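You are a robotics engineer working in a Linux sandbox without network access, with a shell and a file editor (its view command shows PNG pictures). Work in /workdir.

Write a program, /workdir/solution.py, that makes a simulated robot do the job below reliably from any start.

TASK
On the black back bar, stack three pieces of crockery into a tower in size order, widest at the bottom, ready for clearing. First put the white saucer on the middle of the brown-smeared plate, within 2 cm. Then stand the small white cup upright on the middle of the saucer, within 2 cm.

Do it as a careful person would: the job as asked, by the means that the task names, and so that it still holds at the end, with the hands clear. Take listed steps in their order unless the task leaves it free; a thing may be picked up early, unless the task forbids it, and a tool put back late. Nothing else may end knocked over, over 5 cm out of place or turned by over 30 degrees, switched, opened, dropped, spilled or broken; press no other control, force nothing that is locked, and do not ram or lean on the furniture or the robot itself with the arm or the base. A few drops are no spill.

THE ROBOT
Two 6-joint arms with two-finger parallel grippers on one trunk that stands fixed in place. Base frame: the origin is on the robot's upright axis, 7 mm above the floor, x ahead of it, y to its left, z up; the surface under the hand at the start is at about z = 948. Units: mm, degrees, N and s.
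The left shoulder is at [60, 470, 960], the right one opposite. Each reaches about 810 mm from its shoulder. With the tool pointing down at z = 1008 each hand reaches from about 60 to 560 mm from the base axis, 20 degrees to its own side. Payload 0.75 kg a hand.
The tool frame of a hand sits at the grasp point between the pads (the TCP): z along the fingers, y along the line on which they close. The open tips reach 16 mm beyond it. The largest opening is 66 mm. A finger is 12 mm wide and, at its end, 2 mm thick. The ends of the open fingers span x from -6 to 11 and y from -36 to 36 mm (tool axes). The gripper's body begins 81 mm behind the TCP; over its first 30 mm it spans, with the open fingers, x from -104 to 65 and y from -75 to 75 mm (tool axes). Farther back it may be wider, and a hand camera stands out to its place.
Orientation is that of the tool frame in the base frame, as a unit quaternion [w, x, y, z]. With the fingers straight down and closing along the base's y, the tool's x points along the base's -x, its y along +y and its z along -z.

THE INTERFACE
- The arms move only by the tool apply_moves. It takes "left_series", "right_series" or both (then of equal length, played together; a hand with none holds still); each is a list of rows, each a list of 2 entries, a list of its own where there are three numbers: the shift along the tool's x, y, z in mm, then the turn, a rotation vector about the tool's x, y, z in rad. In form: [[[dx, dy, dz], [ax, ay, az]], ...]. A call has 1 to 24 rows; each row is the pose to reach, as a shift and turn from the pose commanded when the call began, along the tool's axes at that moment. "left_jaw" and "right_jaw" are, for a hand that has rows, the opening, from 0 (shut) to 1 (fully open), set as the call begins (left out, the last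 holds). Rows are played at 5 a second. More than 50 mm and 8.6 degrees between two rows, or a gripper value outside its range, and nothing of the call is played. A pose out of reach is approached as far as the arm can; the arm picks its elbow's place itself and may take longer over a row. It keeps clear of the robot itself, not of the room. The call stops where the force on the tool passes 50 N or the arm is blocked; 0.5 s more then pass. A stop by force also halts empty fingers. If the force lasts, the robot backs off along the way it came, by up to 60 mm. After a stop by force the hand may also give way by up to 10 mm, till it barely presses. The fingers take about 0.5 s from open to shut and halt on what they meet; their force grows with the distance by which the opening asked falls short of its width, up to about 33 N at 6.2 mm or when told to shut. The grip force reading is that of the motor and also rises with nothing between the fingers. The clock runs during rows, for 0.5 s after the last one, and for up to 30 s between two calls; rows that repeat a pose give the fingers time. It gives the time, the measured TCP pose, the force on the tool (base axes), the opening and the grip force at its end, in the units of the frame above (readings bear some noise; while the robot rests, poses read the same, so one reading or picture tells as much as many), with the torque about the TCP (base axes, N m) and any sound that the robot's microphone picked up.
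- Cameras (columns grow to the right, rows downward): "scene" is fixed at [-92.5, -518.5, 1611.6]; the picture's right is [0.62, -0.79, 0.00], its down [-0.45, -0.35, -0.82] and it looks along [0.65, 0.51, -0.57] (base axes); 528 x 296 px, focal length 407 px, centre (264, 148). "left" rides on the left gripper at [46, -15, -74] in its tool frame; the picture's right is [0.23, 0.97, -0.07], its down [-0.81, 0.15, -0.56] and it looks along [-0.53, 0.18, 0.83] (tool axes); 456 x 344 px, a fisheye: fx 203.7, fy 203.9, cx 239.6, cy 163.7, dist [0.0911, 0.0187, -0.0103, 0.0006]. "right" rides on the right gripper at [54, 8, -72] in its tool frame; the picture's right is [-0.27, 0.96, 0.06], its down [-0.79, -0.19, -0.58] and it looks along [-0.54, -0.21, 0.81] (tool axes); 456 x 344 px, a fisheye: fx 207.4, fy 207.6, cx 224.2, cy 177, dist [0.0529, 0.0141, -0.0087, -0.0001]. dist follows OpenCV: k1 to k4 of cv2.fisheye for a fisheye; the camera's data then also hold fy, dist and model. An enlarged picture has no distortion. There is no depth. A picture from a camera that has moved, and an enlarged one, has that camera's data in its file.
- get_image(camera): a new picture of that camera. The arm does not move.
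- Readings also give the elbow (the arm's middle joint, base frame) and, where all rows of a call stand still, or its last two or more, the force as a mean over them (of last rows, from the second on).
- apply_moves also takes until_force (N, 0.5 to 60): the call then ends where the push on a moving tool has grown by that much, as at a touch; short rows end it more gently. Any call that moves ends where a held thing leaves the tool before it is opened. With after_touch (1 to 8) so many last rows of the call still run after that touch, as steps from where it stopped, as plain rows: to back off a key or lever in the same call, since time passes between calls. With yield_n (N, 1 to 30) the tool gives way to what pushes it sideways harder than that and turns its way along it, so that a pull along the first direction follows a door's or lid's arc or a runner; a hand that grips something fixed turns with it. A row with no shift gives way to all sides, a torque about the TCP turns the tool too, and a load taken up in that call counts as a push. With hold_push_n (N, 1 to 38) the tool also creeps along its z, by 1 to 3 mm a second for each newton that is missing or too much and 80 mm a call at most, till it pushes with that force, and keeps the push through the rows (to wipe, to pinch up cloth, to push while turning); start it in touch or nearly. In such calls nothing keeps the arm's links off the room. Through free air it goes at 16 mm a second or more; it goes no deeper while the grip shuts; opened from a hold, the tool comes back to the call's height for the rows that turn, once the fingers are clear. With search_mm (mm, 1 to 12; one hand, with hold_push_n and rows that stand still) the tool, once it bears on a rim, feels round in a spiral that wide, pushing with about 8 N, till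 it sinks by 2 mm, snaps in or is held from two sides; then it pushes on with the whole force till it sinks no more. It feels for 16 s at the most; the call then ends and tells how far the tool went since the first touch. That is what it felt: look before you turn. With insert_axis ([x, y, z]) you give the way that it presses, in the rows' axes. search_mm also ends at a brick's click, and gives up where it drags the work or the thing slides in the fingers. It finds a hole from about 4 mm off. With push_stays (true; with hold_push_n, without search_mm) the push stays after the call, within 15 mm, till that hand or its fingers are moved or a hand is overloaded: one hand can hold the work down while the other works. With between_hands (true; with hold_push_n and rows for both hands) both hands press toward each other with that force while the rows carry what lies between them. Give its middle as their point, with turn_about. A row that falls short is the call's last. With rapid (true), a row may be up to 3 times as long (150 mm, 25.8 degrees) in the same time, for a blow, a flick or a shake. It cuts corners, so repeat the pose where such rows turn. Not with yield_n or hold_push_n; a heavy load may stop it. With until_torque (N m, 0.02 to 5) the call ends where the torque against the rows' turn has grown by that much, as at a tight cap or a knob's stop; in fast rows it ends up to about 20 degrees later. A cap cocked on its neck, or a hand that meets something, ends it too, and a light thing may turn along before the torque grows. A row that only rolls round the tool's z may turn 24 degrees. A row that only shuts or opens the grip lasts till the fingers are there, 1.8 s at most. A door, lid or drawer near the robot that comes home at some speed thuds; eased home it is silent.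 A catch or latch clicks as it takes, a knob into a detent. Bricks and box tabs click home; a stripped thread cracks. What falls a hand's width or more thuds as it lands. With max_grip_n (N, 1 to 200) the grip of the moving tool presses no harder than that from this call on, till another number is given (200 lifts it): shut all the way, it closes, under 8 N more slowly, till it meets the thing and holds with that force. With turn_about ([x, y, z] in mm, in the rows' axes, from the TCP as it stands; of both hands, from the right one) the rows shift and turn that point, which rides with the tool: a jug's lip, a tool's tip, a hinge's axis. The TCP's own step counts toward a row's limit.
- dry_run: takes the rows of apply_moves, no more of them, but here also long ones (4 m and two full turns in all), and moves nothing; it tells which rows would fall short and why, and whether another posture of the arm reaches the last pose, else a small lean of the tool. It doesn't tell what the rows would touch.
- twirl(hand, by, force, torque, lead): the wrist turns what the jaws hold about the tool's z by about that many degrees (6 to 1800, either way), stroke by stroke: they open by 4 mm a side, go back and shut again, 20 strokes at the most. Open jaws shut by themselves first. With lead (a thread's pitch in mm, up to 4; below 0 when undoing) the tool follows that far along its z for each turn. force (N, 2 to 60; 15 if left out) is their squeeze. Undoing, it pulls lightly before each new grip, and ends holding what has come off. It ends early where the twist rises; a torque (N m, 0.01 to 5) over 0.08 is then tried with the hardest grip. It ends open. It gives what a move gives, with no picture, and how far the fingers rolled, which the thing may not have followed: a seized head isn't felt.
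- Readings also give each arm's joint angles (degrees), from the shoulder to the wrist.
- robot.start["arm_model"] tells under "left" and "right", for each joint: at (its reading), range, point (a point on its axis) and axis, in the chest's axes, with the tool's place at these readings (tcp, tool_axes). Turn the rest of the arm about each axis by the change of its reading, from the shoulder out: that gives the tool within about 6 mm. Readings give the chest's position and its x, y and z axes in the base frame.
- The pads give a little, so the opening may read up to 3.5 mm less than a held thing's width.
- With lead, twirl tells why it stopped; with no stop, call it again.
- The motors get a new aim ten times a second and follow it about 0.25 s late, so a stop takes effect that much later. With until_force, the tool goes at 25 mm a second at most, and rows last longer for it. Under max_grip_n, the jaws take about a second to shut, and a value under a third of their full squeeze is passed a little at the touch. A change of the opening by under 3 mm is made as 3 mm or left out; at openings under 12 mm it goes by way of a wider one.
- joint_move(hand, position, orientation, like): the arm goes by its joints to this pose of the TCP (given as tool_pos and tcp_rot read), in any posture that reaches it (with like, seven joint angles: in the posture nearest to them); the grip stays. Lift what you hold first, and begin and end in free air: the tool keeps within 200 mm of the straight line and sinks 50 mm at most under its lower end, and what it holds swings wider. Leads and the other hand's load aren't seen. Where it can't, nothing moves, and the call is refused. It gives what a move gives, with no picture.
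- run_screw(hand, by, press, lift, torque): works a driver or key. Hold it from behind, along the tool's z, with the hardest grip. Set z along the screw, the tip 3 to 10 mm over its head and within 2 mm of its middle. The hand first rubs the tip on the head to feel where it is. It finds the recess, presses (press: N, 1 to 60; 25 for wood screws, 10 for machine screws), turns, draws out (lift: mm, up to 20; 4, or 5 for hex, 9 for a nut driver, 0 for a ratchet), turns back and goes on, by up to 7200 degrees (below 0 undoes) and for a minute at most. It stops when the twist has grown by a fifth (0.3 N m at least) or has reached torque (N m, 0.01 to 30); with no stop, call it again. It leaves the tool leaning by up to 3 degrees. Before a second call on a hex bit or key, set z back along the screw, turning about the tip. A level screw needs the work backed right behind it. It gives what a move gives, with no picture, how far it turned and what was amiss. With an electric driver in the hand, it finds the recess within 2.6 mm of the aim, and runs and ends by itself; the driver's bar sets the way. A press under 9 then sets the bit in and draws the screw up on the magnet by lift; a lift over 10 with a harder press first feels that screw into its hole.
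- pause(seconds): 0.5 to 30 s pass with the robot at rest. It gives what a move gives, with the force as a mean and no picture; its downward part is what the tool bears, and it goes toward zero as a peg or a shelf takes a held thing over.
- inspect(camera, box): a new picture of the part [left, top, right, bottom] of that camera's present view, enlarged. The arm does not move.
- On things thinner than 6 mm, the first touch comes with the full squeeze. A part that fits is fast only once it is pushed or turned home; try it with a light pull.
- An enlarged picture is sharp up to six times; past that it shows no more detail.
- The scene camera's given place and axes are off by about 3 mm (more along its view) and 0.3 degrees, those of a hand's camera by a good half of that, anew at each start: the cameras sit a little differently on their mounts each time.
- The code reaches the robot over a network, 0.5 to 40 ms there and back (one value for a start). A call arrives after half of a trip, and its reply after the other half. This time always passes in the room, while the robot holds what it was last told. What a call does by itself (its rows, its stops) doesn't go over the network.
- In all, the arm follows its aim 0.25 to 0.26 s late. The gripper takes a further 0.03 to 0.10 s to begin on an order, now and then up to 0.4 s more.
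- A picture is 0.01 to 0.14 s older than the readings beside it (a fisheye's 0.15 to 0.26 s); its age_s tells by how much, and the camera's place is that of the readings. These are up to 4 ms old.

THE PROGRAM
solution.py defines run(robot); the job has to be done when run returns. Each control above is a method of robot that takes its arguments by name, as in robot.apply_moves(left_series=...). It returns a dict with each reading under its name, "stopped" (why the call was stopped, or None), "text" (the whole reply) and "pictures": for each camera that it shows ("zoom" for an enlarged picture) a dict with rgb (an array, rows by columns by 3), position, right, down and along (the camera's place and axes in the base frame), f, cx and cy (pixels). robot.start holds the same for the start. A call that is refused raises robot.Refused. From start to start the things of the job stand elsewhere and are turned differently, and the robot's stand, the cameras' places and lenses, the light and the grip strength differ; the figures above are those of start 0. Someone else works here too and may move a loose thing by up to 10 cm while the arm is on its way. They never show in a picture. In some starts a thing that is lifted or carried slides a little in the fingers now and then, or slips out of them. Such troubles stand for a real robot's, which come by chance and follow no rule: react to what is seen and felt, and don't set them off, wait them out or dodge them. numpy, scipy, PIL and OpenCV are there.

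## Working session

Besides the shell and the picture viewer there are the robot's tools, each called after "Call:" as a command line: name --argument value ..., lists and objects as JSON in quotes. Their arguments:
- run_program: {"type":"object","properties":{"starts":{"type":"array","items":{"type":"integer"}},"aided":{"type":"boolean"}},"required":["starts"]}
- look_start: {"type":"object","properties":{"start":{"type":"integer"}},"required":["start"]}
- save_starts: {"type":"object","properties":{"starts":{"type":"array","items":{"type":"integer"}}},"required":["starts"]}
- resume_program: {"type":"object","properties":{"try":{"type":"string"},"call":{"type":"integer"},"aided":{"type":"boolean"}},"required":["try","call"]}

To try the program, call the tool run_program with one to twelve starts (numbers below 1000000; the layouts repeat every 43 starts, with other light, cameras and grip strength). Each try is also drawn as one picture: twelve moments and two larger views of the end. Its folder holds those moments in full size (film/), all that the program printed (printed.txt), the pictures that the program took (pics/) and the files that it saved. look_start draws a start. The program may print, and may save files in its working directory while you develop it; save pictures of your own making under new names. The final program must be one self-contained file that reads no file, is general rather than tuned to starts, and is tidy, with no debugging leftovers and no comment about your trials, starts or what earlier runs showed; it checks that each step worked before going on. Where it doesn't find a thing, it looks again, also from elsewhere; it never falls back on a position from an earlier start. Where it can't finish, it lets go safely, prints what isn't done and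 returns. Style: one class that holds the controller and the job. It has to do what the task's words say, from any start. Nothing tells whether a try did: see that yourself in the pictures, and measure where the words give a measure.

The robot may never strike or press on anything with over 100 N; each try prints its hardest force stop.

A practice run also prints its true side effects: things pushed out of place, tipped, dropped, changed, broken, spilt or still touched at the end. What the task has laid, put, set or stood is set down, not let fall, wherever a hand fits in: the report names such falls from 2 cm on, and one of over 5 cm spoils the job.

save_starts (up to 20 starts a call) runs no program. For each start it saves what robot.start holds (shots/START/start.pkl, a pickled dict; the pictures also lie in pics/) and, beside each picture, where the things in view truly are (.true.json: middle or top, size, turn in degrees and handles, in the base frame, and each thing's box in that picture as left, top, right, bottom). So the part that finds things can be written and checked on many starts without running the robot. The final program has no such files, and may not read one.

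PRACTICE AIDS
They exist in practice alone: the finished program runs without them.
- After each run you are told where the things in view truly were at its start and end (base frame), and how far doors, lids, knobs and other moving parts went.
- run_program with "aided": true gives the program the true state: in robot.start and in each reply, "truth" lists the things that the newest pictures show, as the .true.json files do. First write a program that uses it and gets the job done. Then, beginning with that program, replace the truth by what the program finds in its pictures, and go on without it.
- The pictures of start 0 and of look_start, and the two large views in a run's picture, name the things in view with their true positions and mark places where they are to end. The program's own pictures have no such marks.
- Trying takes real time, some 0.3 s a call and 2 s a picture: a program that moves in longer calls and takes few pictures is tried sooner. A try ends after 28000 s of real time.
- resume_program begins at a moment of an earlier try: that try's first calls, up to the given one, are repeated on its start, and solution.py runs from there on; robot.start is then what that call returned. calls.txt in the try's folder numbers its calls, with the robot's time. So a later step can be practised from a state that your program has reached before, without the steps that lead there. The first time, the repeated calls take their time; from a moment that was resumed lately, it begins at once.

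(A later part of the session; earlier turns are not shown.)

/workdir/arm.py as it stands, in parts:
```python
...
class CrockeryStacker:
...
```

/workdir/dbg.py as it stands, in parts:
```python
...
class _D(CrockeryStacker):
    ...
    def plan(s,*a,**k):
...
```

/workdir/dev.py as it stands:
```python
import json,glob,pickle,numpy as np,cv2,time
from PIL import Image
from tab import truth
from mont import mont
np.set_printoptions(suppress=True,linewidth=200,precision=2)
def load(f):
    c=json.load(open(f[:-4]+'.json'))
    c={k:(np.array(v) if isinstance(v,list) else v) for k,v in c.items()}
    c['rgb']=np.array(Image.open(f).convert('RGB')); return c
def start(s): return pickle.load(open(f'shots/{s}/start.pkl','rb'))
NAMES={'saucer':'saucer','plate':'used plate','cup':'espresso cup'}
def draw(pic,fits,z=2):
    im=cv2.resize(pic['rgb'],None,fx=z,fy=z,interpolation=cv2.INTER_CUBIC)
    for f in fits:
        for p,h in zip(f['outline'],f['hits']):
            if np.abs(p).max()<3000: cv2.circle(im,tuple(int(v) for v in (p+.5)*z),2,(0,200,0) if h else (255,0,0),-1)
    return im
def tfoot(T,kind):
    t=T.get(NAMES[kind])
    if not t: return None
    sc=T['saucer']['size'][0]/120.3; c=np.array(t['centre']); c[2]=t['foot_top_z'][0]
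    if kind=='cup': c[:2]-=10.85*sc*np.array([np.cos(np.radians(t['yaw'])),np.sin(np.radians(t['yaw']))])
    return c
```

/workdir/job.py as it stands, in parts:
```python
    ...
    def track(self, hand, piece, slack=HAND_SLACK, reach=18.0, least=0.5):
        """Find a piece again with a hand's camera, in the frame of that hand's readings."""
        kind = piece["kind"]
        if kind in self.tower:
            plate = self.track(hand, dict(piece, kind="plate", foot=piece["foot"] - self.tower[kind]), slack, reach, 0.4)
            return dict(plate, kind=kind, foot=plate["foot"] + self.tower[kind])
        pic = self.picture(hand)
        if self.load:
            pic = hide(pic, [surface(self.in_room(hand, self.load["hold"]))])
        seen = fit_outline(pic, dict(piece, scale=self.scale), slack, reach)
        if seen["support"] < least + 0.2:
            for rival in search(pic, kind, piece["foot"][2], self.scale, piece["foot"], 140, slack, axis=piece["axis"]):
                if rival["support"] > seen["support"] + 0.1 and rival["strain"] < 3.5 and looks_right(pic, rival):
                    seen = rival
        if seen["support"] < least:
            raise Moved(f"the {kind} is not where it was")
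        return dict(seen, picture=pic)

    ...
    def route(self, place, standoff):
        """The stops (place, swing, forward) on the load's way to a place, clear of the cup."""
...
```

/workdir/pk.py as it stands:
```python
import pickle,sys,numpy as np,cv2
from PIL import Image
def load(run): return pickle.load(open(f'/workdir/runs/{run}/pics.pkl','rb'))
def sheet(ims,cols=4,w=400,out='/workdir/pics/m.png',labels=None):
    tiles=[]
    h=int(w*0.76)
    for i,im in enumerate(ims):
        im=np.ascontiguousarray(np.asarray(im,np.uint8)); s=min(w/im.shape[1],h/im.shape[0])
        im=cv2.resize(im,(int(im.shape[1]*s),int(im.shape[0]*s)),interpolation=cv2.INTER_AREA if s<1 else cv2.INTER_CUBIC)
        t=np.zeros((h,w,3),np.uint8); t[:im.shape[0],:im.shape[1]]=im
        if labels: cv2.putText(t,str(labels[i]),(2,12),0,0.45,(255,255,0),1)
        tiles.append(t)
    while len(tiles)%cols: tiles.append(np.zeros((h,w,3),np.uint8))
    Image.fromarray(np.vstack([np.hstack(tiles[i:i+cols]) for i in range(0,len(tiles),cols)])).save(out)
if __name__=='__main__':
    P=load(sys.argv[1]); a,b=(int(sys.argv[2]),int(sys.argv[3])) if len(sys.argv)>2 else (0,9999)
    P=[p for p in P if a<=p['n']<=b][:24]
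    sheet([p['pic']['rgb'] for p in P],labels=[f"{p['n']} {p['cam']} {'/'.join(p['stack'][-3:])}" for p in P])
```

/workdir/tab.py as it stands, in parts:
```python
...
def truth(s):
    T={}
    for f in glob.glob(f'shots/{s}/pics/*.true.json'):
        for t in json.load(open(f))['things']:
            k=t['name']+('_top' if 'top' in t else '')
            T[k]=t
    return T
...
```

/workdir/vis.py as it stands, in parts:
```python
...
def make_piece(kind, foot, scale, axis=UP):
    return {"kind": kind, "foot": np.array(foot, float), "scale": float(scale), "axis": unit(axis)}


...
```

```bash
        self.go(hand, self.level_pose(hand, cup, -38, 35 * self.scale, tilt, swing), 5)
        self.go(hand, self.level_pose(hand, cup, -10, 31 * self.scale, tilt, swing), 4, free=False)
        self.go(hand, self.level_pose(hand, cup, 0, CUP_GRIP * self.scale, tilt, swing), 4, free=False)
        self.jaws(hand, 0, 6, max_grip_n=25)
        hold = self.in_tool(hand, cup)
        hold["foot"][1] = 0.0
        handle = 0.0 if self.handle is None else self.handle - self.heading(hand, self.target[hand])
        self.load = dict(plan, hold=hold, origin=cup, over=cup, handle=handle)

    def carry(self, place, standoff=0.0):
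        load = self.load
        for stop, swing, forward in self.route(place, standoff):
            self.go(load["hand"], self.carry_pose(load, stop, CARRY_GAP, swing, forward), 16)
            load.update(over=stop, swing=swing)
            self.check_hold()

    def carry_to_plate(self, plate):
        """Carry the load to the plate, following it if it has been moved; gives the plate as last seen."""
        load = self.load
        for _ in range(3):
            self.carry(plate, STANDOFF[load["hold"]["kind"]])
            expected, plate = plate, self.track(load["hand"], plate, CARRY_SLACK, 20)
            pose = self.carry_pose(load, plate, 20, load["swing"])
            if np.linalg.norm(self.drawn_in(load["hand"], pose) - pose) > 10:
                raise Setback("the plate is out of this hand's reach")
            if apart(plate, expected) < 15:
                break
        return plate

    def set_down_saucer(self, place, seat):
        """Lower the saucer till its far side rests, then stand the lower finger up so that the rim slides off it."""
        load = self.load
        hand, swing = load["hand"], load["swing"]
        self.go(hand, self.carry_pose(load, place, seat + 14, swing, 0, 62), 6)
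        self.touch_down(hand, lambda gap: self.carry_pose(load, place, gap, swing, 0, 62), seat + 7, seat - 1)
        place = dict(place, foot=place["foot"] - self.tool(hand)[1][:, 0] * load["hold"]["foot"][0])
        self.jaws(hand, SCOOP_OPENING, 4)
        self.load = None
        rest = seat + np.clip(self.tip_error, -2, 4)
        tilt = next((tilt for tilt in range(28, 52, 4)
                     if self.feasible(hand, self.scoop_pose(hand, place, 2, rest, swing, tilt))), 52)
        self.go(hand, self.scoop_pose(hand, place, 2, rest + 11, swing, tilt), 12, free=False)
        rest = self.touch_down(hand, lambda height: self.scoop_pose(hand, place, 2, height, swing, tilt), rest + 7, rest - 3)
        self.go(hand, self.scoop_pose(hand, place, 1, rest + 3, swing, tilt), 3, free=False)
        self.go(hand, self.scoop_pose(hand, place, -18, rest + 11, swing, tilt), 4, free=False)

    def set_down_cup(self, place, seat):
        """Lower the cup till it stands, open the fingers and draw them back."""
        load = self.load
        hand, swing = load["hand"], load["swing"]
        self.go(hand, self.carry_pose(load, place, seat + 20, swing), 8)
        self.touch_down(hand, lambda gap: self.carry_pose(load, place, gap, swing), seat + 14, seat - 12)
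        cup = self.in_room(hand, load["hold"])
        self.jaws(hand, FULL_OPENING)
        self.load = None
        self.go(hand, self.level_pose(hand, cup, -48, CUP_GRIP + 8, load["tilt"], swing), 4, free=False)

    def set_down(self, place, seat=0.0):
        if self.load["hold"]["kind"] == "saucer":
            self.set_down_saucer(place, seat)
        else:
            self.set_down_cup(place, seat)

    def bring(self, kind, aside=False):
        """Put a piece on the tower, or on a free spot if it is in the way or has to change hands."""
        piece, place = self.where[kind], self.where["plate"]
        plan = None if aside else self.plan(piece, place)
        if plan is None:
            aside, place = True, self.free_spot(piece)
            plan = self.plan(piece, place)
        hand = plan["hand"]
        self.attempt = (kind, hand, plan["swing"])
        if kind == "saucer":
            self.take_saucer(plan)
        else:
            self.take_cup(plan)
        origin = self.load["origin"]
        bar = dict(origin, foot=origin["foot"] - UP * self.tower.pop(kind, np.zeros(3)))
        self.go(hand, self.carry_pose(self.load, bar, CARRY_GAP, plan["swing"], 6 * (kind == "saucer")), 6)
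        self.check_hold()
        place = make_piece(place["kind"], [*place["foot"][:2], bar["foot"][2]], self.scale, bar["axis"])
        if aside:
            self.carry(place)
            self.set_down(place)
            return
        place = self.carry_to_plate(place)
        if kind == "cup":
            self.handle = self.load["handle"] + self.heading(hand, self.target[hand])
            place["foot"] += (self.tower["saucer"] + self.cup_balance()) * [1, 1, 0]
        self.set_down(place, SEAT[kind] * self.scale)

    def cup_balance(self):
        """Where the cup's body stands on the saucer, so that with its handle it is about in the middle."""
        return np.zeros(3) if self.handle is None else turn(UP * np.radians(self.handle)) @ [-4.0, 0, 0]

    def slide_saucer(self):
        """With a fingertip, slide the saucer to the plate's middle, or right off if it only leans on the rim."""
        saucer, offset = self.where["saucer"], self.tower["saucer"]
        shift = unit(offset * [1, 1, 0]) * 165 * self.scale * (np.linalg.norm(offset[:2]) > 85 * self.scale) - offset
        effort, hand, tilt = min(
            (self.effort(hand, [self.level_pose(hand, dict(saucer, foot=saucer["foot"] + part * shift), 0, 7, tilt, 0, TIP)
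                                for part in (0, 1)], self.bystanders("saucer", self.where["plate"])) + tilt, hand, tilt)
            for hand in HANDS for tilt in (15, 25, 35, 45, 52))
        if effort == np.inf:
            raise Setback("the saucer is out of reach")
        saucer = self.close_in(hand, saucer, [
            (lambda piece: self.level_pose(hand, piece, 0, 0, tilt, 0, 170), HAND_SLACK, 22, 0.5),
            (lambda piece: self.level_pose(hand, piece, 0, 10, tilt, 0, 70), HAND_SLACK, 12, 0.5)], FULL_OPENING)
        self.go(hand, self.level_pose(hand, saucer, 0, 24, tilt, 0, TIP), 8, opening=0)
        height = self.touch_down(hand, lambda height: self.level_pose(hand, saucer, 0, height, tilt, 0, TIP), 18, -4) - 2
        for part in np.linspace(0, 1, int(np.linalg.norm(shift) / 15) + 2)[1:]:
            end = dict(saucer, foot=saucer["foot"] + part * shift)
            self.go(hand, self.level_pose(hand, end, 0, height, tilt, 0, TIP), 4, free=False)
        self.go(hand, self.level_pose(hand, end, 0, height + 25, tilt, 0, TIP), 5)

    def let_go(self):
        """After a setback, put a piece that is still held back where it stood, or else down where it is."""
        try:
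            if self.load and self.holds():
                self.carry(self.load["origin"])
                self.set_down(self.load["origin"])
        except (Setback, self.robot.Refused):
            if self.load and self.holds():
                hand = self.load["hand"]
                drop = surface(self.in_room(hand, self.load["hold"]))[:, 2].min() - self.load["origin"]["foot"][2]
                self.move(hand, self.target[hand] - np.r_[UP * max(drop, 0), 0, 0, 0], 3, free=False, until_force=15)
                self.jaws(hand, FULL_OPENING if self.load["hold"]["kind"] == "cup" else SCOOP_OPENING)
        self.load = None

    def undone(self):
        """What the last survey leaves to do, in order."""
        saucer, cup = self.tower.get("saucer"), self.tower.get("cup")
        steps = []
        if saucer is None or np.linalg.norm(saucer[:2]) > (14 if cup is None else 18):
            steps.append("saucer")
        if saucer is None or cup is None or np.linalg.norm((cup - saucer - self.cup_balance())[:2]) > 11:
            steps.append("cup")
        return steps

    def advance(self, kind):
        """Do the next thing that is needed to get a piece into its place."""
        unseen = [name for name in ("plate", kind) if name not in self.where]
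        if unseen:
            raise Setback("cannot see the " + " and the ".join(unseen))
        if kind == "saucer" and "cup" in self.tower:
            self.bring("cup", aside=True)
        elif kind == "saucer" and kind in self.tower:
            self.slide_saucer()
        else:
            self.bring(kind)

    def run(self):
        for hand in HANDS:
            self.take_command(hand)
        for rounds_left in range(ROUNDS, -1, -1):
            self.attempt = None
            try:
                self.survey()
                if not self.undone() or not rounds_left:
                    break
                self.advance(self.undone()[0])
            except (Setback, self.robot.Refused) as setback:
                print(f"Looking again: {setback}.")
                if not isinstance(setback, Moved):
                    self.failures.append(self.attempt)
                self.let_go()
        for kind in self.undone():
            print(f"Not done: the {kind} is not seen on the middle of the {'plate' if kind == 'saucer' else 'saucer'}.")


def run(robot):
    CrockeryStacker(robot).run()
E
python3 - <<'E'
a=open('arm.py').read()
a=a.replace('''SCOOP_TILT, CARRY_TILT, SCOOP_OPENING = 51.0, 64.0, 22.0
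''','''SCOOP_TILT, CARRY_TILT, SCOOP_OPENING = 51.0, 65.0, 22.0
CUP_GRIP = 39.0  # above the cup's foot, at scale 1
CARRY_GAP = 37.0  # between a carried piece and the bar
STANDOFF = {"saucer": 0.0, "cup": 70.0}  # short of the plate, where the hand's camera sees it past the load
SWINGS = (0, 22, -22, 40, -40, 60, -60)
ROUNDS = 12
# Corners of a shut finger, in tool axes.
FINGER = np.array([[x, y, z] for z, half, thick in ((17, 6, 3), (-38, 20, 27), (-62, 22, 35))
                   for x in (-half, half) for y in (-1, thick)], float)
''')
a=a.replace('''CLOSE_SLACK = ''','''CARRY_SLACK = (14, 5, 2, 1e-4)
CLOSE_SLACK = ''')
a=a.replace('''class CrockeryStacker:''','''class Moved(Setback):
    """A piece is not where it was seen before."""


class CrockeryStacker:''')
a=a.replace('''        self.where, self.others = {}, []
''','''        self.where, self.tower = {}, {}
        self.stood, self.failures = [], []
        self.load = self.attempt = None
''')
a=a.replace('self.shoulder, self.command, self.target = {}, {}, {}','self.shoulder, self.command, self.target, self.bent = {}, {}, {}, {}')
i=a.index('        begin = angles ='); j=a.index('    def jaws')
a=a[:i]+'''        begin = self.posture(hand, *self.tool(hand))[0]
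        angles = begin if free else self.bent[hand]
        poses, goals = [], []
        for i in range(1, count + 1):
            between = start + (pose - start) * i / count
            if arc:
                place = ends[0] * (ends[1] / ends[0]) ** (i / count)
                between[:2] = self.shoulder[hand][:2] + [place.real, place.imag]
            poses.append(self.drawn_in(hand, between))
            position, axes = poses[-1][:3], self.axes(hand, poses[-1])
            wanted = self.posture(hand, position, axes)[0]
            moving = abs(wanted - angles) > 0.12
            self.way[hand] = np.where(moving, wanted > angles, self.way[hand])
            angles = self.bent[hand] = np.where(moving, wanted, angles)
            goals.append(self.lead(hand, position, axes))
        done = self.play(hand, goals + goals[-1:], opening, **options)
        position, axes = self.tool(hand)
        if not done:
            pose = min(poses, key=lambda other: np.linalg.norm(self.axes(hand, other) - axes))
            pose[:3] = position
        elif free:
            error = np.clip(wanted - self.posture(hand, position, axes)[0], -1, 1) * (abs(wanted - begin) > 0.12)
            self.trim[hand][self.way[hand], range(4)] += 0.5 * error
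            self.trim[hand] = np.clip(self.trim[hand], -1.2, 1.2)
        self.target[hand] = pose
        return done

'''+a[j:]
i=a.index('    def jump')
a=a[:i]+'''    def take_command(self, hand):
        """Point a hand straight down where it is, by the joints, so that its commanded pose is known."""
        position, axes = self.tool(hand)
        pose = np.r_[position + 4 * UP, 0.0, 0.0, 0.0]
        pose[4] = np.degrees(Rotation.from_matrix(self.axes(hand, pose).T @ axes).as_rotvec()[2])
        self.target[hand] = pose
        x, y, z, w = Rotation.from_matrix(self.axes(hand, pose)).as_quat()
        try:
            self.now = self.robot.joint_move(hand=hand, position=pose[:3].tolist(), orientation=[w, x, y, z],
                                             like=self.now[hand + "_joint angles"])
            self.command[hand] = pose[:3].copy(), self.axes(hand, pose)
        except self.robot.Refused:
            self.command[hand] = position, axes
'''
a=a.replace('''            self.command[hand] = self.tool(hand)
        self.way =''','''        self.way =''')
open('arm.py','w').write(a)
v=open('vis.py').read()
v=v.replace('return dict(pic, hidden=cv2.dilate(mask, np.ones((11, 11))).astype(np.float32))','return dict(pic, hidden=cv2.dilate(mask, np.ones((11, 11))).astype(np.float32) + pic.get("hidden", 0))')
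v=v.replace('slack, count=6):','slack, count=6, axis=UP):').replace('make_piece(kind, [x, y, level], scale), slack','make_piece(kind, [x, y, level], scale, axis), slack')
open('vis.py','w').write(v)
d=open('dbg.py').read()
i=d.index('    def plan('); j=d.index('def run(robot)')
d=d[:i]+'''    def plan(s,*a,**k):
        r=super().plan(*a,**k); s.robot.w('PLAN',a[0]['kind'],r and {k:v for k,v in r.items() if k!='hold'}); return r
    def survey(s):
        super().survey(); s.robot.w('SURVEY level',round(s.level or 0,1),'scale',round(s.scale or 0,3),'handle',s.handle and round(s.handle),{k:v['foot'].round().tolist() for k,v in s.where.items()},{k:v.round().tolist() for k,v in s.tower.items()})
    def track(s,h,piece,*a,**k):
        try: r=super().track(h,piece,*a,**k)
        finally: s.robot.pics[-1].update(guess={x:piece[x] for x in ('kind','foot','axis','scale')},args=a)
        s.robot.w('track',r['kind'],r['foot'].round(1),np.degrees(r['axis'][:2]).round(1),'sup',round(r['support'],2),'strain',round(r['strain'],1)); return r
    def picture(s,c,*a,**k):
        r=super().picture(c,*a,**k); s.robot.pics[-1].update(scale=s.scale,level=s.level,hold=s.load and s.load['hold'])
        if c!='scene': s.robot.pics[-1].update(tool=s.tool(c),width=s.now[c+'_grip_width'])
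        return r
    def check_hold(s):
        super().check_hold(); r=s.load['hold']
        if r['kind']=='saucer': s.robot.w('hold',r['foot'].round(1),r['axis'].round(2))
        else: s.picture(s.load['hand'])
    def touch_down(s,*a,**k):
        r=super().touch_down(*a,**k); s.robot.w('touch',round(r,1)); return r
'''+d[j:]
d=d.replace("try: _D(spy).run()","try: _HOOK(spy).run()")+"_HOOK=_D\n"
open('dbg.py','w').write(d)
E
cat > rep.py <<'E'
import sys,glob,re,numpy as np
for f in sorted(glob.glob(f'runs/{sys.argv[1]}_start*/log.txt'),key=lambda f:int(re.findall(r'start(\d+)',f)[0])):
    L=open(f).read().split('\n'); T={}; T0={}; mt={}
    for l in L:
        m=re.match(r'\d+ +TRUE (.*?) \[(.*)\] (\S+) (\S+)',l)
        if m:
            T[m[1]]=(np.array(eval(m[2])),float(m[3]),float(m[4])); T0.setdefault(m[1],T[m[1]]); mt[m[1]]=max(mt.get(m[1],0),float(m[3]))
    if len(T)<3: print(f,'?'); continue
    s,p,c=T['saucer'],T['used plate'],T['espresso cup']; y=np.radians(c[2]); b=c[0][:2]-10.5*np.array([np.cos(y),np.sin(y)]); n=np.linalg.norm
    print(f.split('/')[1],'saucer %4.1f cup body %4.1f mid %4.1f dz %d tilt %d | plate moved %d | max tilt s %d c %d'%(n((s[0]-p[0])[:2]),n(b-s[0][:2]),n((c[0]-s[0])[:2]),c[0][2]-s[0][2],c[1],n(p[0]-T0['used plate'][0]),mt['saucer'],mt['espresso cup']),(s[0]-p[0])[:2],(b-s[0][:2]).round(),[l.split(' ')[0]+l.split('again:')[-1][:45] for l in L if 'PRINT' in l])
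E
cat vis.py arm.py job.py dbg.py > solution.py; python3 -m pyflakes solution.py 2>&1 | head; python3 -c "import solution"
```

```text
/log.txt-62  mv r [ 591. -379. 1092.   38.    0.    0.] e [ 1.7  1.4 -1.5] 
/log.txt-63 track cup [ 682.3 -374.9  945.3] [-0.2  0.8] sup 0.97
/log.txt-64    TRUE espresso cup [690.0, -449.0, 976.0] 0 10.0
/log.txt-64  mv r [ 618. -384. 1040.   45.   -1.    0.] e [-0.7 -1.5  1.4] 
/log.txt-65 track cup [ 680.2 -430.4  945.5] [-0.9  1.2] sup 1.0
/log.txt:65 PRINT setback: the cup has been moved

/log.txt-100  mv r [ 306. -215.  992.   38.   -0.  -22.] e [-0.5 -0.3  0.7]
/log.txt-101 track cup [ 402.1 -185.9  845.1] [-0.9  1.9] sup 0.96
/log.txt-102    TRUE espresso cup [479.0, -166.0, 869.0] 0 -12.0
/log.txt-102  mv r [ 341. -208.  940.   45.   -3.  -22.] e [0.2 0.7 0.5] q 
/log.txt-103 track cup [ 462.1 -174.6  849.2] [-2.2  1.2] sup 1.0
/log.txt:103 PRINT setback: the cup has been moved

/log.txt-16    TRUE saucer [631.0, 560.0, 963.0] 0 77.0
/log.txt-16 track saucer [637.9 565.  960.5] [-1.5  1.3] sup 0.86
/log.txt-17    TRUE saucer [575.0, 528.0, 963.0] 0 79.0
/log.txt-17  mv l [556. 552. 995.  52. -92.   0.] e [-0.4  0.1 -1.2] q [-0.
/log.txt-18 track saucer [575.  529.3 959.1] [-1.7  1. ] sup 0.61
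/log.txt:18 PRINT setback: the saucer has been moved
python3.13: No module named pyflakes
```

```bash
cd /workdir && python3 - <<'E'
a=open('arm.py').read()
a=a.replace('''class Moved(Setback):
    """A piece is not where it was seen before."""


''','')
open('arm.py','w').write(a)
j=open('job.py').read()
j=j.replace('''                if not isinstance(setback, Moved):
                    self.failures.append(self.attempt)
''','''                self.failures.append(self.attempt)
''').replace('raise Moved','raise Setback')
open('job.py','w').write(j)
E
cat vis.py arm.py job.py dbg.py > solution.py; cat > t4.py <<'E'
from dev import *
exec(open('vis.py').read()+open('arm.py').read()+open('job.py').read())
class R: pass
for s in range(40):
    T=truth(s); r=R(); r.start=start(s); c=CrockeryStacker(r)
    if s==18: T['used plate']=dict(centre=[489.,98,985],foot_top_z=[977,0])
    if 'used plate' not in T: continue
    c.scale=T['saucer']['size'][0]/120.3; c.level=T['saucer']['foot_top_z'][0]; c.handle=T['espresso cup']['yaw']
    c.where={k:make_piece(k,tfoot(T,k),c.scale) for k in NAMES}; t=time.time()
    P=[c.plan(c.where[k],c.where['plate']) for k in ('saucer','cup')]
    t1=time.time()
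    for p,k in zip(P,('saucer','cup')):
        if p:
            c.load=dict(p,over=c.where[k]); st=c.route(c.where['plate'],STANDOFF[k]); p['put']=int(st[-1][1]); p['n']=len(st)
    print(s,*[p and (p['hand'][0],round(p['effort']),int(p['tilt']),p['swing'],p['put'],p['n']) for p in P],end='\n' if s%2 else ' | ')
print(t1-t,time.time()-t1)
E
python3 t4.py
```

```text
0 ('r', 0, 65, 0, 0, 5) ('r', 2, 50, 0, 0, 4) | 1 ('r', 0, 65, 0, 0, 5) ('r', 2, 50, 0, 0, 2)
2 ('l', 0, 65, 0, 0, 4) ('r', 2, 50, 0, 0, 3) | 3 ('l', 0, 65, 0, 0, 4) ('r', 20, 50, -22, -22, 4)
4 ('l', 0, 65, 0, 0, 4) ('l', 20, 50, 22, 22, 4) | 6 ('l', 0, 65, 0, 0, 4) ('r', 20, 50, -22, -22, 4) | 7 ('r', 0, 65, 0, 0, 4) ('r', 28, 50, 0, 0, 3)
8 ('l', 3, 65, 0, 0, 4) ('r', 17, 50, 0, 0, 3) | 9 ('l', 33, 65, -60, -22, 3) ('l', 27, 50, 40, 22, 4)
10 ('l', 27, 65, -40, -22, 5) ('r', 2, 50, 0, 0, 4) | 11 ('l', 0, 65, 0, 0, 4) ('r', 9, 50, 0, 0, 3)
12 ('l', 25, 65, -40, -22, 4) ('r', 2, 50, 0, 0, 4) | 13 ('r', 11, 65, 0, 0, 4) ('r', 2, 50, 0, 0, 3)
14 ('l', 16, 65, 0, 0, 4) ('l', 2, 50, 0, 0, 4) | 15 ('l', 0, 65, 0, 0, 3) ('l', 25, 60, 0, 0, 5)
16 ('l', 0, 65, 0, 0, 3) ('r', 2, 50, 0, 0, 4) | 17 ('r', 0, 65, 0, 0, 3) ('r', 2, 50, 0, 0, 3)
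18 ('l', 0, 65, 0, 0, 4) ('r', 30, 60, 0, 0, 4) | 19 ('l', 0, 65, 0, 0, 3) ('r', 4, 50, 0, 0, 3)
20 ('l', 15, 65, 0, 0, 4) ('l', 21, 55, 22, 22, 3) | 21 ('r', 0, 65, 0, 0, 4) ('r', 15, 60, 0, 0, 4)
22 ('l', 0, 65, 0, 0, 3) ('r', 15, 60, 0, 0, 4) | 23 ('l', 13, 65, 0, 0, 3) ('r', 2, 50, 0, 0, 4)
24 ('l', 0, 65, 0, 0, 4) ('l', 45, 60, 0, 0, 4) | 25 ('l', 0, 65, 0, 0, 4) ('r', 2, 50, 0, 0, 4)
26 ('r', 23, 65, 0, 0, 4) ('r', 22, 60, 0, 0, 4) | 27 ('l', 0, 65, 0, 0, 6) ('r', 8, 60, 0, 0, 5)
28 ('l', 28, 65, -40, -22, 5) ('l', 10, 60, 0, 0, 3) | 29 ('r', 0, 65, 0, 0, 5) ('r', 2, 50, 0, 0, 3)
30 ('l', 0, 65, 0, 0, 3) ('r', 7, 50, 0, 0, 3) | 31 ('l', 25, 65, -40, -22, 4) ('l', 74, 60, 22, 22, 4)
32 ('l', 0, 65, 0, 0, 5) ('r', 2, 50, 0, 0, 4) | 33 ('l', 0, 65, 0, 0, 5) ('r', 19, 50, 0, 0, 3)
34 ('l', 0, 65, 0, 0, 3) ('r', 2, 50, 0, 0, 3) | 35 ('l', 2, 65, 0, 0, 3) ('r', 18, 50, 0, 0, 5)
36 ('l', 32, 65, -40, -22, 4) ('r', 3, 55, 0, 0, 3) | 37 ('l', 0, 65, 0, 0, 4) ('r', 2, 50, 0, 0, 4)
38 ('l', 0, 65, 0, 0, 4) ('r', 5, 55, 0, 0, 4) | 39 ('l', 1, 65, 0, 0, 3) ('r', 2, 50, 0, 0, 3)
0.1577613353729248 0.04209589958190918
```

Call:
run_program --starts '[5,7,9,10,26,31,6,8,11,12,13,14]' --aided true

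```text
start 5: the program ran to its end; ended at 218 s after 174 calls; force stops 0; side effects: used plate was pushed out of place; picture: runs/011_start5/film.png
truly, at the start (base frame, mm): saucer middle [638.0, 564.0, 963.0], turned 77.0 degrees; used plate top [602.0, 289.0, 964.0], turned 72.0 degrees; espresso cup middle [706.0, 123.0, 984.0], turned -13.0 degrees
truly, at the end (base frame, mm): saucer middle [570.0, 420.0, 970.0], turned 49.0 degrees; used plate top [559.0, 415.0, 964.0], turned 48.0 degrees; espresso cup middle [575.0, 423.0, 999.0], turned 24.0 degrees
truly, parts that move: roll drawer slides from 0 (shut) to 376 (open) mm: 63.3 at the start, 63.3 to 63.3 on the way, 63.3 at the end
Looking again: the plate is not where it was.
Looking again: the left hand was stopped.

start 7: the program ran to its end; ended at 134 s after 114 calls; force stops 0; side effects: none; picture: runs/011_start7/film.png
truly, at the start (base frame, mm): saucer middle [421.0, 137.0, 926.0], turned 24.0 degrees; used plate top [523.0, -139.0, 927.0], turned 55.0 degrees; espresso cup middle [712.0, -130.0, 947.0], turned 6.0 degrees; used plate middle [523.0, -139.0, 927.0], turned -125.0 degrees; roll drawer middle [437.0, 237.0, 781.0], slid to 61.1 (shut 0.0, open 362.0)
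truly, at the end (base frame, mm): saucer middle [517.0, -140.0, 933.0], turned -11.0 degrees; used plate top [522.0, -139.0, 927.0], turned 55.0 degrees; espresso cup middle [801.0, -84.0, 947.0], turned 6.0 degrees; used plate middle [522.0, -139.0, 927.0], turned -125.0 degrees
truly, parts that move: roll drawer slides from 0 (shut) to 362 (open) mm: 61.1 at the start, 61.1 to 61.1 on the way, 61.1 at the end
Looking again: the cup has been moved.
Looking again: no hand can bring the cup to the plate.
Looking again: no hand can bring the cup to the plate.
Looking again: no hand can bring the cup to the plate.
Looking again: no hand can bring the cup to the plate.
Looking again: no hand can bring the cup to the plate.
Looking again: no hand can bring the cup to the plate.
Looking again: no hand can bring the cup to the plate.
Looking again: no hand can bring the cup to the plate.
Looking again: no hand can bring the cup to the plate.
Looking again: no hand can bring the cup to the plate.
Not done: the cup is not seen on the middle of the saucer.

start 9: the program ran to its end; ended at 124 s after 100 calls; force stops 0; side effects: none; picture: runs/011_start9/film.png
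truly, at the start (base frame, mm): saucer middle [384.0, 420.0, 884.0], turned -22.0 degrees; used plate top [443.0, 208.0, 885.0], turned -164.0 degrees; espresso cup middle [437.0, -74.0, 904.0], turned 21.0 degrees; used plate middle [443.0, 208.0, 885.0], turned 16.0 degrees; roll drawer middle [399.0, 159.0, 747.0], slid to 0.0 (shut 0.0, open 342.0)
truly, at the end (base frame, mm): saucer middle [444.0, 203.0, 891.0], turned -9.0 degrees; used plate top [443.0, 208.0, 885.0], turned -164.0 degrees; espresso cup middle [450.0, 203.0, 917.0], turned 25.0 degrees
truly, parts that move: roll drawer slides from 0 (shut) to 342 (open) mm: 0 at the start, 0 to 0 on the way, 0 at the end

start 10: the program ran to its end; ended at 744 s after 581 calls; force stops 0; side effects: cup tipped; used plate was pushed out of place; picture: runs/011_start10/film.png
truly, at the start (base frame, mm): saucer middle [360.0, 278.0, 930.0], turned 167.0 degrees; used plate top [486.0, -52.0, 931.0], turned 74.0 degrees; espresso cup middle [509.0, -288.0, 951.0], turned 23.0 degrees; used plate middle [486.0, -52.0, 931.0], turned -106.0 degrees; roll drawer middle [420.0, 110.0, 785.0], slid to 61.0 (shut 0.0, open 362.0)
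truly, at the end (base frame, mm): saucer middle [500.0, 47.0, 937.0], turned 136.0 degrees; used plate top [505.0, 57.0, 931.0], turned 54.0 degrees; espresso cup middle [517.0, -272.0, 946.0], turned -28.0 degrees; spare till roll middle [399.0, 366.0, 771.0], turned 5.0 degrees; chicken pie middle [402.0, 810.0, 949.0], turned 5.0 degrees; pie plate middle [402.0, 810.0, 931.0], turned 5.0 degrees; spare till roll middle [407.0, 285.0, 771.0], turned 5.0 degrees
truly, parts that move: roll drawer slides from 0 (shut) to 362 (open) mm: 61 at the start, 61 to 61 on the way, 61 at the end
Looking again: the plate is not where it was.
Looking again: cannot see the cup.
Looking again: cannot see the cup.
Looking again: cannot see the cup.
Looking again: cannot see the cup.
Looking again: cannot see the cup.
Looking again: cannot see the cup.
Looking again: cannot see the cup.
Looking again: cannot see the cup.
Looking again: cannot see the cup.
Looking again: cannot see the cup.
Not done: the cup is not seen on the middle of the saucer.

start 26: the program ran to its end; ended at 363 s after 277 calls; force stops 0; side effects: none; picture: runs/011_start26/film.png
truly, at the start (base frame, mm): saucer middle [510.0, 159.0, 960.0], turned -148.0 degrees; used plate top [680.0, -100.0, 961.0], turned -64.0 degrees; espresso cup middle [495.0, -334.0, 981.0], turned 13.0 degrees; chicken pie middle [597.0, 683.0, 980.0], turned -19.0 degrees; pie plate middle [597.0, 683.0, 961.0], turned -19.0 degrees; roll drawer middle [540.0, -35.0, 810.0], slid to 0.0 (shut 0.0, open 374.0); used plate middle [680.0, -100.0, 961.0], turned 116.0 degrees
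truly, at the end (base frame, mm): saucer middle [666.0, -112.0, 968.0], turned -169.0 degrees; used plate top [680.0, -100.0, 961.0], turned -64.0 degrees; espresso cup middle [495.0, -334.0, 981.0], turned 13.0 degrees; chicken pie middle [597.0, 683.0, 980.0], turned -19.0 degrees; pie plate middle [597.0, 683.0, 961.0], turned -19.0 degrees
truly, parts that move: roll drawer slides from 0 (shut) to 374 (open) mm: 0 at the start, 0 to 0 on the way, 0 at the end
Not done: the saucer is not seen on the middle of the plate.
Not done: the cup is not seen on the middle of the saucer.

start 31: the program ran to its end; ended at 129 s after 104 calls; force stops 0; side effects: none; picture: runs/011_start31/film.png
truly, at the start (base frame, mm): saucer middle [368.0, 272.0, 925.0], turned -19.0 degrees; used plate top [600.0, 150.0, 926.0], turned -166.0 degrees; espresso cup middle [557.0, -83.0, 945.0], turned 21.0 degrees; used plate middle [600.0, 150.0, 926.0], turned 14.0 degrees; roll drawer middle [481.0, 177.0, 780.0], slid to 0.0 (shut 0.0, open 361.0)
truly, at the end (base frame, mm): saucer middle [605.0, 150.0, 932.0], turned -7.0 degrees; used plate top [600.0, 150.0, 926.0], turned -166.0 degrees; espresso cup middle [615.0, 158.0, 959.0], turned 39.0 degrees
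truly, parts that move: roll drawer slides from 0 (shut) to 361 (open) mm: 0 at the start, 0 to 0 on the way, 0 at the end

start 6: the program ran to its end; ended at 562 s after 490 calls; force stops 0; side effects: used plate was pushed out of place; picture: runs/011_start6/film.png
truly, at the start (base frame, mm): saucer middle [475.0, 264.0, 848.0], turned 137.0 degrees; used plate top [520.0, 19.0, 849.0], turned 22.0 degrees; espresso cup middle [370.0, -168.0, 867.0], turned -10.0 degrees; used plate middle [520.0, 19.0, 849.0], turned -158.0 degrees; sponge middle [664.0, 281.0, 858.0]; roll drawer middle [445.0, 120.0, 717.0], slid to 39.2 (shut 0.0, open 327.0); spare till roll middle [455.0, 352.0, 706.0], turned -2.0 degrees
truly, at the end (base frame, mm): saucer middle [543.0, 95.0, 855.0], turned 120.0 degrees; used plate top [542.0, 82.0, 849.0], turned 36.0 degrees; espresso cup middle [533.0, 31.0, 876.0], turned 6.0 degrees
truly, parts that move: roll drawer slides from 0 (shut) to 327 (open) mm: 39.2 at the start, 39.2 to 39.2 on the way, 39.2 at the end
Looking again: the cup has been moved.
Looking again: the cup is not where it was.
Looking again: the cup is not where it was.
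Looking again: cannot see the cup.
Looking again: cannot see the cup.
Looking again: cannot see the cup.
Looking again: cannot see the cup.
Looking again: cannot see the cup.
Looking again: cannot see the cup.
Looking again: cannot see the cup.
Not done: the cup is not seen on the middle of the saucer.

start 8: the program ran to its end; ended at 121 s after 98 calls; force stops 0; side effects: none; picture: runs/011_start8/film.png
truly, at the start (base frame, mm): saucer middle [469.0, 191.0, 836.0], turned 105.0 degrees; used plate top [607.0, -60.0, 836.0], turned 68.0 degrees; espresso cup middle [507.0, -215.0, 854.0], turned -15.0 degrees; used plate middle [607.0, -60.0, 836.0], turned -112.0 degrees; roll drawer middle [375.0, 46.0, 705.0], slid to 47.4 (shut 0.0, open 325.0)
truly, at the end (base frame, mm): saucer middle [612.0, -64.0, 842.0], turned 93.0 degrees; used plate top [607.0, -60.0, 836.0], turned 68.0 degrees; espresso cup middle [617.0, -64.0, 867.0], turned -9.0 degrees; chicken pie middle [442.0, 678.0, 853.0], turned -28.0 degrees; pie plate middle [442.0, 678.0, 836.0], turned -28.0 degrees
truly, parts that move: roll drawer slides from 0 (shut) to 325 (open) mm: 47.4 at the start, 47.4 to 47.4 on the way, 47.4 at the end

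start 11: the program ran to its end; ended at 561 s after 452 calls; force stops 0; side effects: none; picture: runs/011_start11/film.png
truly, at the start (base frame, mm): saucer middle [501.0, 322.0, 882.0], turned 35.0 degrees; used plate top [414.0, 17.0, 883.0], turned 168.0 degrees; espresso cup middle [585.0, 17.0, 902.0], turned 2.0 degrees; used plate middle [414.0, 17.0, 883.0], turned -12.0 degrees; roll drawer middle [388.0, 173.0, 745.0], slid to 27.0 (shut 0.0, open 342.0); sponge middle [768.0, 362.0, 892.0]
truly, at the end (base frame, mm): saucer middle [501.0, 322.0, 882.0], turned 35.0 degrees; used plate top [414.0, 17.0, 883.0], turned 168.0 degrees; espresso cup middle [426.0, 14.0, 908.0], turned -9.0 degrees; chicken pie middle [379.0, 834.0, 900.0], turned 2.0 degrees
truly, parts that move: roll drawer slides from 0 (shut) to 342 (open) mm: 27 at the start, 27 to 27 on the way, 27 at the end
Looking again: the cup has been moved.
Not done: the saucer is not seen on the middle of the plate.
Not done: the cup is not seen on the middle of the saucer.

start 12: the program ran to its end; ended at 755 s after 537 calls; force stops 0; side effects: none; picture: runs/011_start12/film.png
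truly, at the start (base frame, mm): saucer middle [419.0, 352.0, 841.0], turned -101.0 degrees; used plate top [457.0, 47.0, 841.0], turned -31.0 degrees; espresso cup middle [535.0, -210.0, 859.0], turned 8.0 degrees; used plate middle [457.0, 47.0, 842.0], turned 149.0 degrees; roll drawer middle [459.0, 145.0, 709.0], slid to 0.0 (shut 0.0, open 330.0); sponge middle [645.0, 318.0, 850.0]
truly, at the end (base frame, mm): saucer middle [419.0, 352.0, 841.0], turned -101.0 degrees; used plate top [457.0, 47.0, 841.0], turned -31.0 degrees; espresso cup middle [535.0, -210.0, 859.0], turned 8.0 degrees
truly, parts that move: roll drawer slides from 0 (shut) to 330 (open) mm: 0 at the start, 0 to 0 on the way, 0 at the end
Looking again: cannot see the plate and the saucer.
Looking again: cannot see the plate and the saucer.
Looking again: cannot see the plate and the saucer.
Looking again: cannot see the plate and the saucer.
Looking again: cannot see the plate and the saucer.
Looking again: cannot see the plate and the saucer.
Looking again: cannot see the plate and the saucer.
Looking again: cannot see the plate and the saucer.
Looking again: cannot see the plate and the saucer.
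Looking again: cannot see the plate and the saucer.
Looking again: cannot see the plate and the saucer.
Looking again: cannot see the plate and the saucer.
Not done: the saucer is not seen on the middle of the plate.
Not done: the cup is not seen on the middle of the saucer.

start 13: the program ran to its end; ended at 189 s after 168 calls; force stops 0; side effects: none; picture: runs/011_start13/film.png
truly, at the start (base frame, mm): saucer middle [292.0, 129.0, 853.0], turned -130.0 degrees; used plate top [324.0, -109.0, 854.0], turned -8.0 degrees; espresso cup middle [497.0, -187.0, 872.0], turned 17.0 degrees; used plate middle [324.0, -109.0, 854.0], turned 172.0 degrees; roll drawer middle [375.0, 55.0, 720.0], slid to 0.0 (shut 0.0, open 331.0); sponge middle [649.0, 143.0, 862.0]
truly, at the end (base frame, mm): saucer middle [328.0, -107.0, 859.0], turned -144.0 degrees; used plate top [323.0, -111.0, 854.0], turned -8.0 degrees; espresso cup middle [334.0, -107.0, 884.0], turned 37.0 degrees; used plate middle [323.0, -111.0, 854.0], turned 172.0 degrees; roll drawer middle [375.0, 55.0, 720.0], slid to 0.0 (shut 0.0, open 331.0); sponge middle [649.0, 143.0, 862.0]
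truly, parts that move: roll drawer slides from 0 (shut) to 331 (open) mm: 0 at the start, 0 to 0 on the way, 0 at the end

start 14: the program ran to its end; ended at 117 s after 99 calls; force stops 0; side effects: none; picture: runs/011_start14/film.png
truly, at the start (base frame, mm): saucer middle [468.0, 522.0, 982.0], turned 61.0 degrees; used plate top [573.0, 250.0, 983.0], turned -101.0 degrees; espresso cup middle [394.0, 76.0, 1003.0], turned -15.0 degrees; used plate middle [573.0, 250.0, 983.0], turned 79.0 degrees; roll drawer middle [471.0, 383.0, 830.0], slid to 53.1 (shut 0.0, open 379.0)
truly, at the end (base frame, mm): saucer middle [580.0, 248.0, 989.0], turned 32.0 degrees; used plate top [573.0, 250.0, 983.0], turned -101.0 degrees; espresso cup middle [592.0, 245.0, 1018.0], turned 12.0 degrees
truly, parts that move: roll drawer slides from 0 (shut) to 379 (open) mm: 53.1 at the start, 53.1 to 53.1 on the way, 53.1 at the end
```

```bash
cd /workdir; cat > lg.sh <<'E'
#!/bin/bash
# lg.sh run from to [grep]
awk -v a=$2 -v b=$3 '$1>=a && $1<=b' runs/$1/log.txt | grep -E "${4:-.}" | sed -E 's/ q \[[^]]*\]//; s/\.0([],} ])/\1/g; s/\. / /g; s/\.\]/]/g; s/  +/ /g; s/\[ /[/g; s/espresso //; s/used //; s/\.0$//' | cut -c1-230
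E
chmod +x lg.sh; ./lg.sh 011_start5 20 70 'TRUE|track|PRINT|hold|TEXT|SURV|PLAN|touch' | head -60; echo; ./lg.sh 011_start10 27 50  | head -50
```

```text
24 touch 2
28 TRUE saucer [642, 565, 963] 0 77
29 TRUE saucer [647, 566, 965] 4 79
30 TRUE saucer [648, 565, 973] 18 80
31 TRUE saucer [647, 566, 1001] 12 79
32 hold [1.1 -2.3 65.9] [-0.05 -0.97 -0.23]
33 TRUE saucer [648, 496, 1003] 12 72
34 hold [1.3 -1.5 66.5] [-0.05 -0.97 -0.23]
35 TRUE saucer [646, 436, 992] 24 74
36 hold [1.3 -1.5 66.5] [-0.05 -0.97 -0.23]
37 TRUE saucer [641, 381, 990] 26 78
38 hold [1.3 -1.5 66.5] [-0.05 -0.97 -0.23]
39 TRUE saucer [628, 310, 994] 24 72
40 hold [1.3 -1.5 66.5] [-0.05 -0.97 -0.23]
41 track plate [601.7 288.3 961.7] [-1 1.1] sup 0.71 strain 0.3
42 TRUE saucer [612, 308, 993] 24 71
43 hold [-3.8 6.5 66.9] [-0.06 -0.99 -0.09]
44 track plate [601.3 288.8 962 ] [-0.9 1.2] sup 0.86 strain 0.1
45 TRUE saucer [613, 302, 993] 27 70
46 TRUE saucer [614, 301, 990] 24 70
46 TRUE plate [603, 288, 964] 0 -108
47 TRUE saucer [615, 301, 989] 23 70
47 TRUE plate [605, 288, 964] 0 -109
48 TRUE saucer [616, 301, 988] 22 70
48 TRUE plate [606, 288, 964] 0 -109
49 TRUE saucer [616, 300, 986] 20 70
49 TRUE plate [607, 288, 964] 0 -109
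50 TRUE plate [607, 287, 964] 0 -109
50 touch 6.9
51 TRUE saucer [614, 297, 970] 0 73
56 TRUE saucer [615, 297, 970] 0 73
56 TRUE plate [608, 287, 964] 0 -109
58 TRUE saucer [616, 296, 970] 0 73
58 TRUE plate [609, 287, 964] 0 -109
58 touch 9.8
59 TRUE saucer [614, 297, 970] 0 72
59 TRUE plate [607, 287, 964] 0 -109
67 SURVEY level 958.7 scale 1.03 handle None {'plate': [623, 291, 959], 'cup': [713, 128, 958], 'saucer': [630, 301, 966]} {'saucer': [7, 10, 7]}
67 PLAN cup {'hand': 'left', 'tilt': 60, 'swing': 0, 'effort': 42.1183201119361}
70 track cup [699 120.3 964.1] [-0.6 1.9] sup 0.99 strain 1

27 TRUE saucer [365, 266, 934] 7 164
27 jaws 0 6
28 TRUE saucer [364, 266, 941] 18 165
28 mv l [348 329 969 60 -91 -40] e [0.3 -1.3 1.1] F [10 0 -1] w 3
29 TRUE saucer [363, 268, 967] 13 165
29 mv l [347 333 993 67 -91 -40] e [0.5 -0.5 -1.8] F [13 0 -5] w 3
30 hold [0.7 -1.4 64.1] [0.07 -0.97 -0.24]
31 TRUE saucer [384, 224, 969] 12 164
31 mv l [371 290 995 67 -91 -36] e [-2.1 -1.4 -2.1] F [-12 2 -0] w 3
32 hold [1 -0.8 65 ] [0.07 -0.97 -0.23]
33 TRUE saucer [412, 171, 973] 13 163
33 mv l [397 235 996 67 -91 -33] e [1.6 1.3 -0.7] F [-12 5 0] w 3
34 hold [0.5 -1.1 65.7] [0.07 -0.97 -0.23]
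35 TRUE saucer [431, 102, 972] 13 162
35 mv l [421 171 996 67 -91 -29] e [-1.4 -0.8 -1.1] F [-12 7 0] w 3
36 hold [2.1 0.3 65 ] [0.07 -0.98 -0.2 ]
37 TRUE saucer [452, 26, 971] 13 161
37 mv l [446 96 998 67 -91 -26] e [-3.5 -0.8 -3.5] F [-11 9 -1] w 3
38 TRUE saucer [455, 26, 975] 13 161
38 mv l [446 96 998 67 -91 -26] e [-0.5 -1.3 -0.2] F [-7 6 1] w 3
39 hold [2.7 -0.3 65.2] [0.07 -0.98 -0.21]
40 TRUE saucer [470, -61, 970] 13 159
40 mv l [465 10 997 67 -91 -22] e [-2.5 -0.6 -3.4] F [-12 11 -0] w 3
41 hold [4.8 -0 66.5] [0.05 -0.98 -0.2 ]
42 track plate [493.8 -45.9 927.4] [0.6 1.7] sup 0.78 strain 0.8
43 TRUE saucer [487, -56, 958] 16 161
43 mv l [478 12 988 63 -91 -22] e [0.1 0.1 -1.4] F [-12 11 0] w 3
44 TRUE saucer [484, -60, 950] 16 158
44 mv l [478 12 981 63 -91 -22] e [0.2 0.3 -1.3] F [3 -3 5] w 2.8
45 TRUE saucer [484, -60, 949] 15 158
45 mv l [478 12 979 63 -91 -22] e [-0 0.4 -0.5] F [2 -3 6] w 2.8
46 TRUE saucer [484, -61, 949] 15 158
46 mv l [478 12 977 63 -91 -22] e [-0.2 0.1 0.6] F [0 -0 5] w 2.8
47 TRUE saucer [484, -61, 948] 14 158
47 mv l [478 12 975 63 -91 -22] e [0.1 -0 1.1] F [2 0 4] w 2.8
48 TRUE saucer [484, -61, 947] 13 157
48 mv l [478 12 973 63 -91 -22] e [0 0.2 0.8] F [1 1 5] w 2.8
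48 touch 6.7
49 TRUE saucer [484, -61, 937] 0 156
49 jaws 22 21.9
50 mv l [480 7 967 29 -92 -22] e [0.4 -0.7 -0.3] F [-20 19 -6] w 21.9
```

```bash
cd /workdir && ./lg.sh 011_start5 70 125 'TRUE|track|PRINT|hold|TEXT|SURV|PLAN|touch|jaws' | head -50; echo; ./lg.sh 011_start10 65 115 'TRUE|track|PRINT|hold|TEXT|SURV|PLAN|touch|jaws' | head -50; cat > sh.py <<'E'
import pk,sys
ims=[];lab=[]
for a in sys.argv[3:]:
    run,ns=a.split(':'); ns=[int(n) for n in ns.split(',')]
    for p in pk.load(run.replace('_','_start')):
        if p['n'] in ns: ims.append(p['pic']['rgb']); lab.append(f"{run} {p['n']}")
pk.sheet(ims,cols=int(sys.argv[1]),w=int(sys.argv[2]),labels=lab)
E
python3 sh.py 4 400 011_5:34,36,38,43,80,82,84,86 011_10:81,82,83,84,85,86,87,88
```

```text
70 track cup [699 120.3 964.1] [-0.6 1.9] sup 0.99 strain 1
72 track cup [696.5 122.8 961.6] [-1.6 2.6] sup 1 strain 0.2
74 track cup [694.3 126.6 962.8] [-1.1 2.4] sup 0.64 strain 0.5
78 TRUE cup [708, 125, 984] 0 -13
78 jaws 0 59.2
79 TRUE cup [706, 129, 995] 3 -9
80 TRUE cup [706, 129, 997] 3 -9
82 TRUE saucer [613, 301, 970] 0 72
82 TRUE cup [661, 196, 997] 3 -6
82 TRUE plate [605, 291, 964] 0 -109
84 TRUE saucer [583, 365, 970] 0 63
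84 TRUE cup [617, 257, 997] 3 -2
84 TRUE plate [574, 357, 964] 0 -119
86 TRUE saucer [570, 420, 970] 0 49
86 TRUE cup [568, 312, 999] 3 2
86 TRUE plate [559, 415, 964] 0 -132
88 PRINT Looking again: the plate is not where it was.
89 TRUE cup [658, 242, 1000] 3 -2
91 TRUE cup [685, 186, 998] 3 -5
93 TRUE cup [706, 128, 996] 3 -9
95 TRUE cup [707, 126, 985] 3 -9
96 TRUE cup [708, 125, 985] 2 -9
98 touch 21.8
99 TRUE cup [708, 125, 984] 0 -9
99 jaws 66 65.9
107 SURVEY level 958.7 scale 1.03 handle None {'plate': [574, 419, 959], 'cup': [715, 129, 958], 'saucer': [584, 425, 966]} {'saucer': [10, 6, 7]}
107 PLAN cup {'hand': 'left', 'tilt': 60, 'swing': 0, 'effort': 38.78414900245173}
110 track cup [700.1 122.1 961.9] [-0.9 1.3] sup 0.97 strain 1
112 track cup [698.2 124.1 961.4] [-2.4 2.5] sup 1 strain 0.4
114 track cup [695.8 128 962.7] [-1.8 2.6] sup 0.58 strain 0.6
118 TRUE cup [710, 129, 984] 0 -9
118 jaws 0 58.9
119 TRUE cup [707, 127, 1019] 0 -9
121 TRUE cup [694, 180, 984] 0 -1
121 TEXT stopped in row 6 (left hand): the held thing left the tool; the commanded pose is now the measured one
121 PRINT Looking again: the left hand was stopped.

65 track cup [500.9 -295.1 923.7] [-0.5 -0.8] sup 0.97 strain 0.4
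67 track cup [500.8 -292.6 923.8] [-1.4 -1.6] sup 1 strain 0.2
69 track cup [496.5 -294.4 927.4] [-1.8 -1.4] sup 0.49 strain 0.9
73 TRUE cup [509, -289, 951] 0 23
73 jaws 0 61
74 TRUE cup [506, -293, 985] 1 23
76 TRUE cup [491, -248, 956] 22 28
78 TRUE cup [477, -200, 958] 21 34
80 TRUE saucer [484, -54, 937] 0 155
80 TRUE cup [460, -151, 958] 21 39
80 TRUE plate [485, -44, 931] 0 -106
82 TRUE saucer [484, -3, 937] 0 143
82 TRUE cup [438, -99, 958] 21 45
82 TRUE plate [487, 7, 931] 0 -119
84 track plate [489.3 3.8 927.7] [-1 0.7] sup 0.63 strain 1.1
85 TRUE saucer [500, 47, 937] 0 136
85 TRUE cup [449, -48, 958] 24 49
85 TRUE plate [505, 57, 931] 0 -126
87 PRINT Looking again: the plate is not where it was.
88 TRUE cup [518, -78, 954] 28 19
90 TRUE cup [521, -157, 953] 28 12
92 TRUE cup [519, -233, 955] 28 5
94 TRUE cup [506, -298, 955] 28 -1
96 TRUE cup [511, -297, 952] 26 -1
98 TRUE cup [510, -297, 952] 26 -1
99 TRUE cup [512, -296, 952] 29 -2
100 TRUE cup [512, -296, 951] 30 -2
101 TRUE cup [513, -296, 951] 31 -2
101 touch 33
102 TRUE cup [516, -288, 951] 45 -12
102 jaws 66 66
103 TRUE cup [517, -272, 946] 78 -28
```

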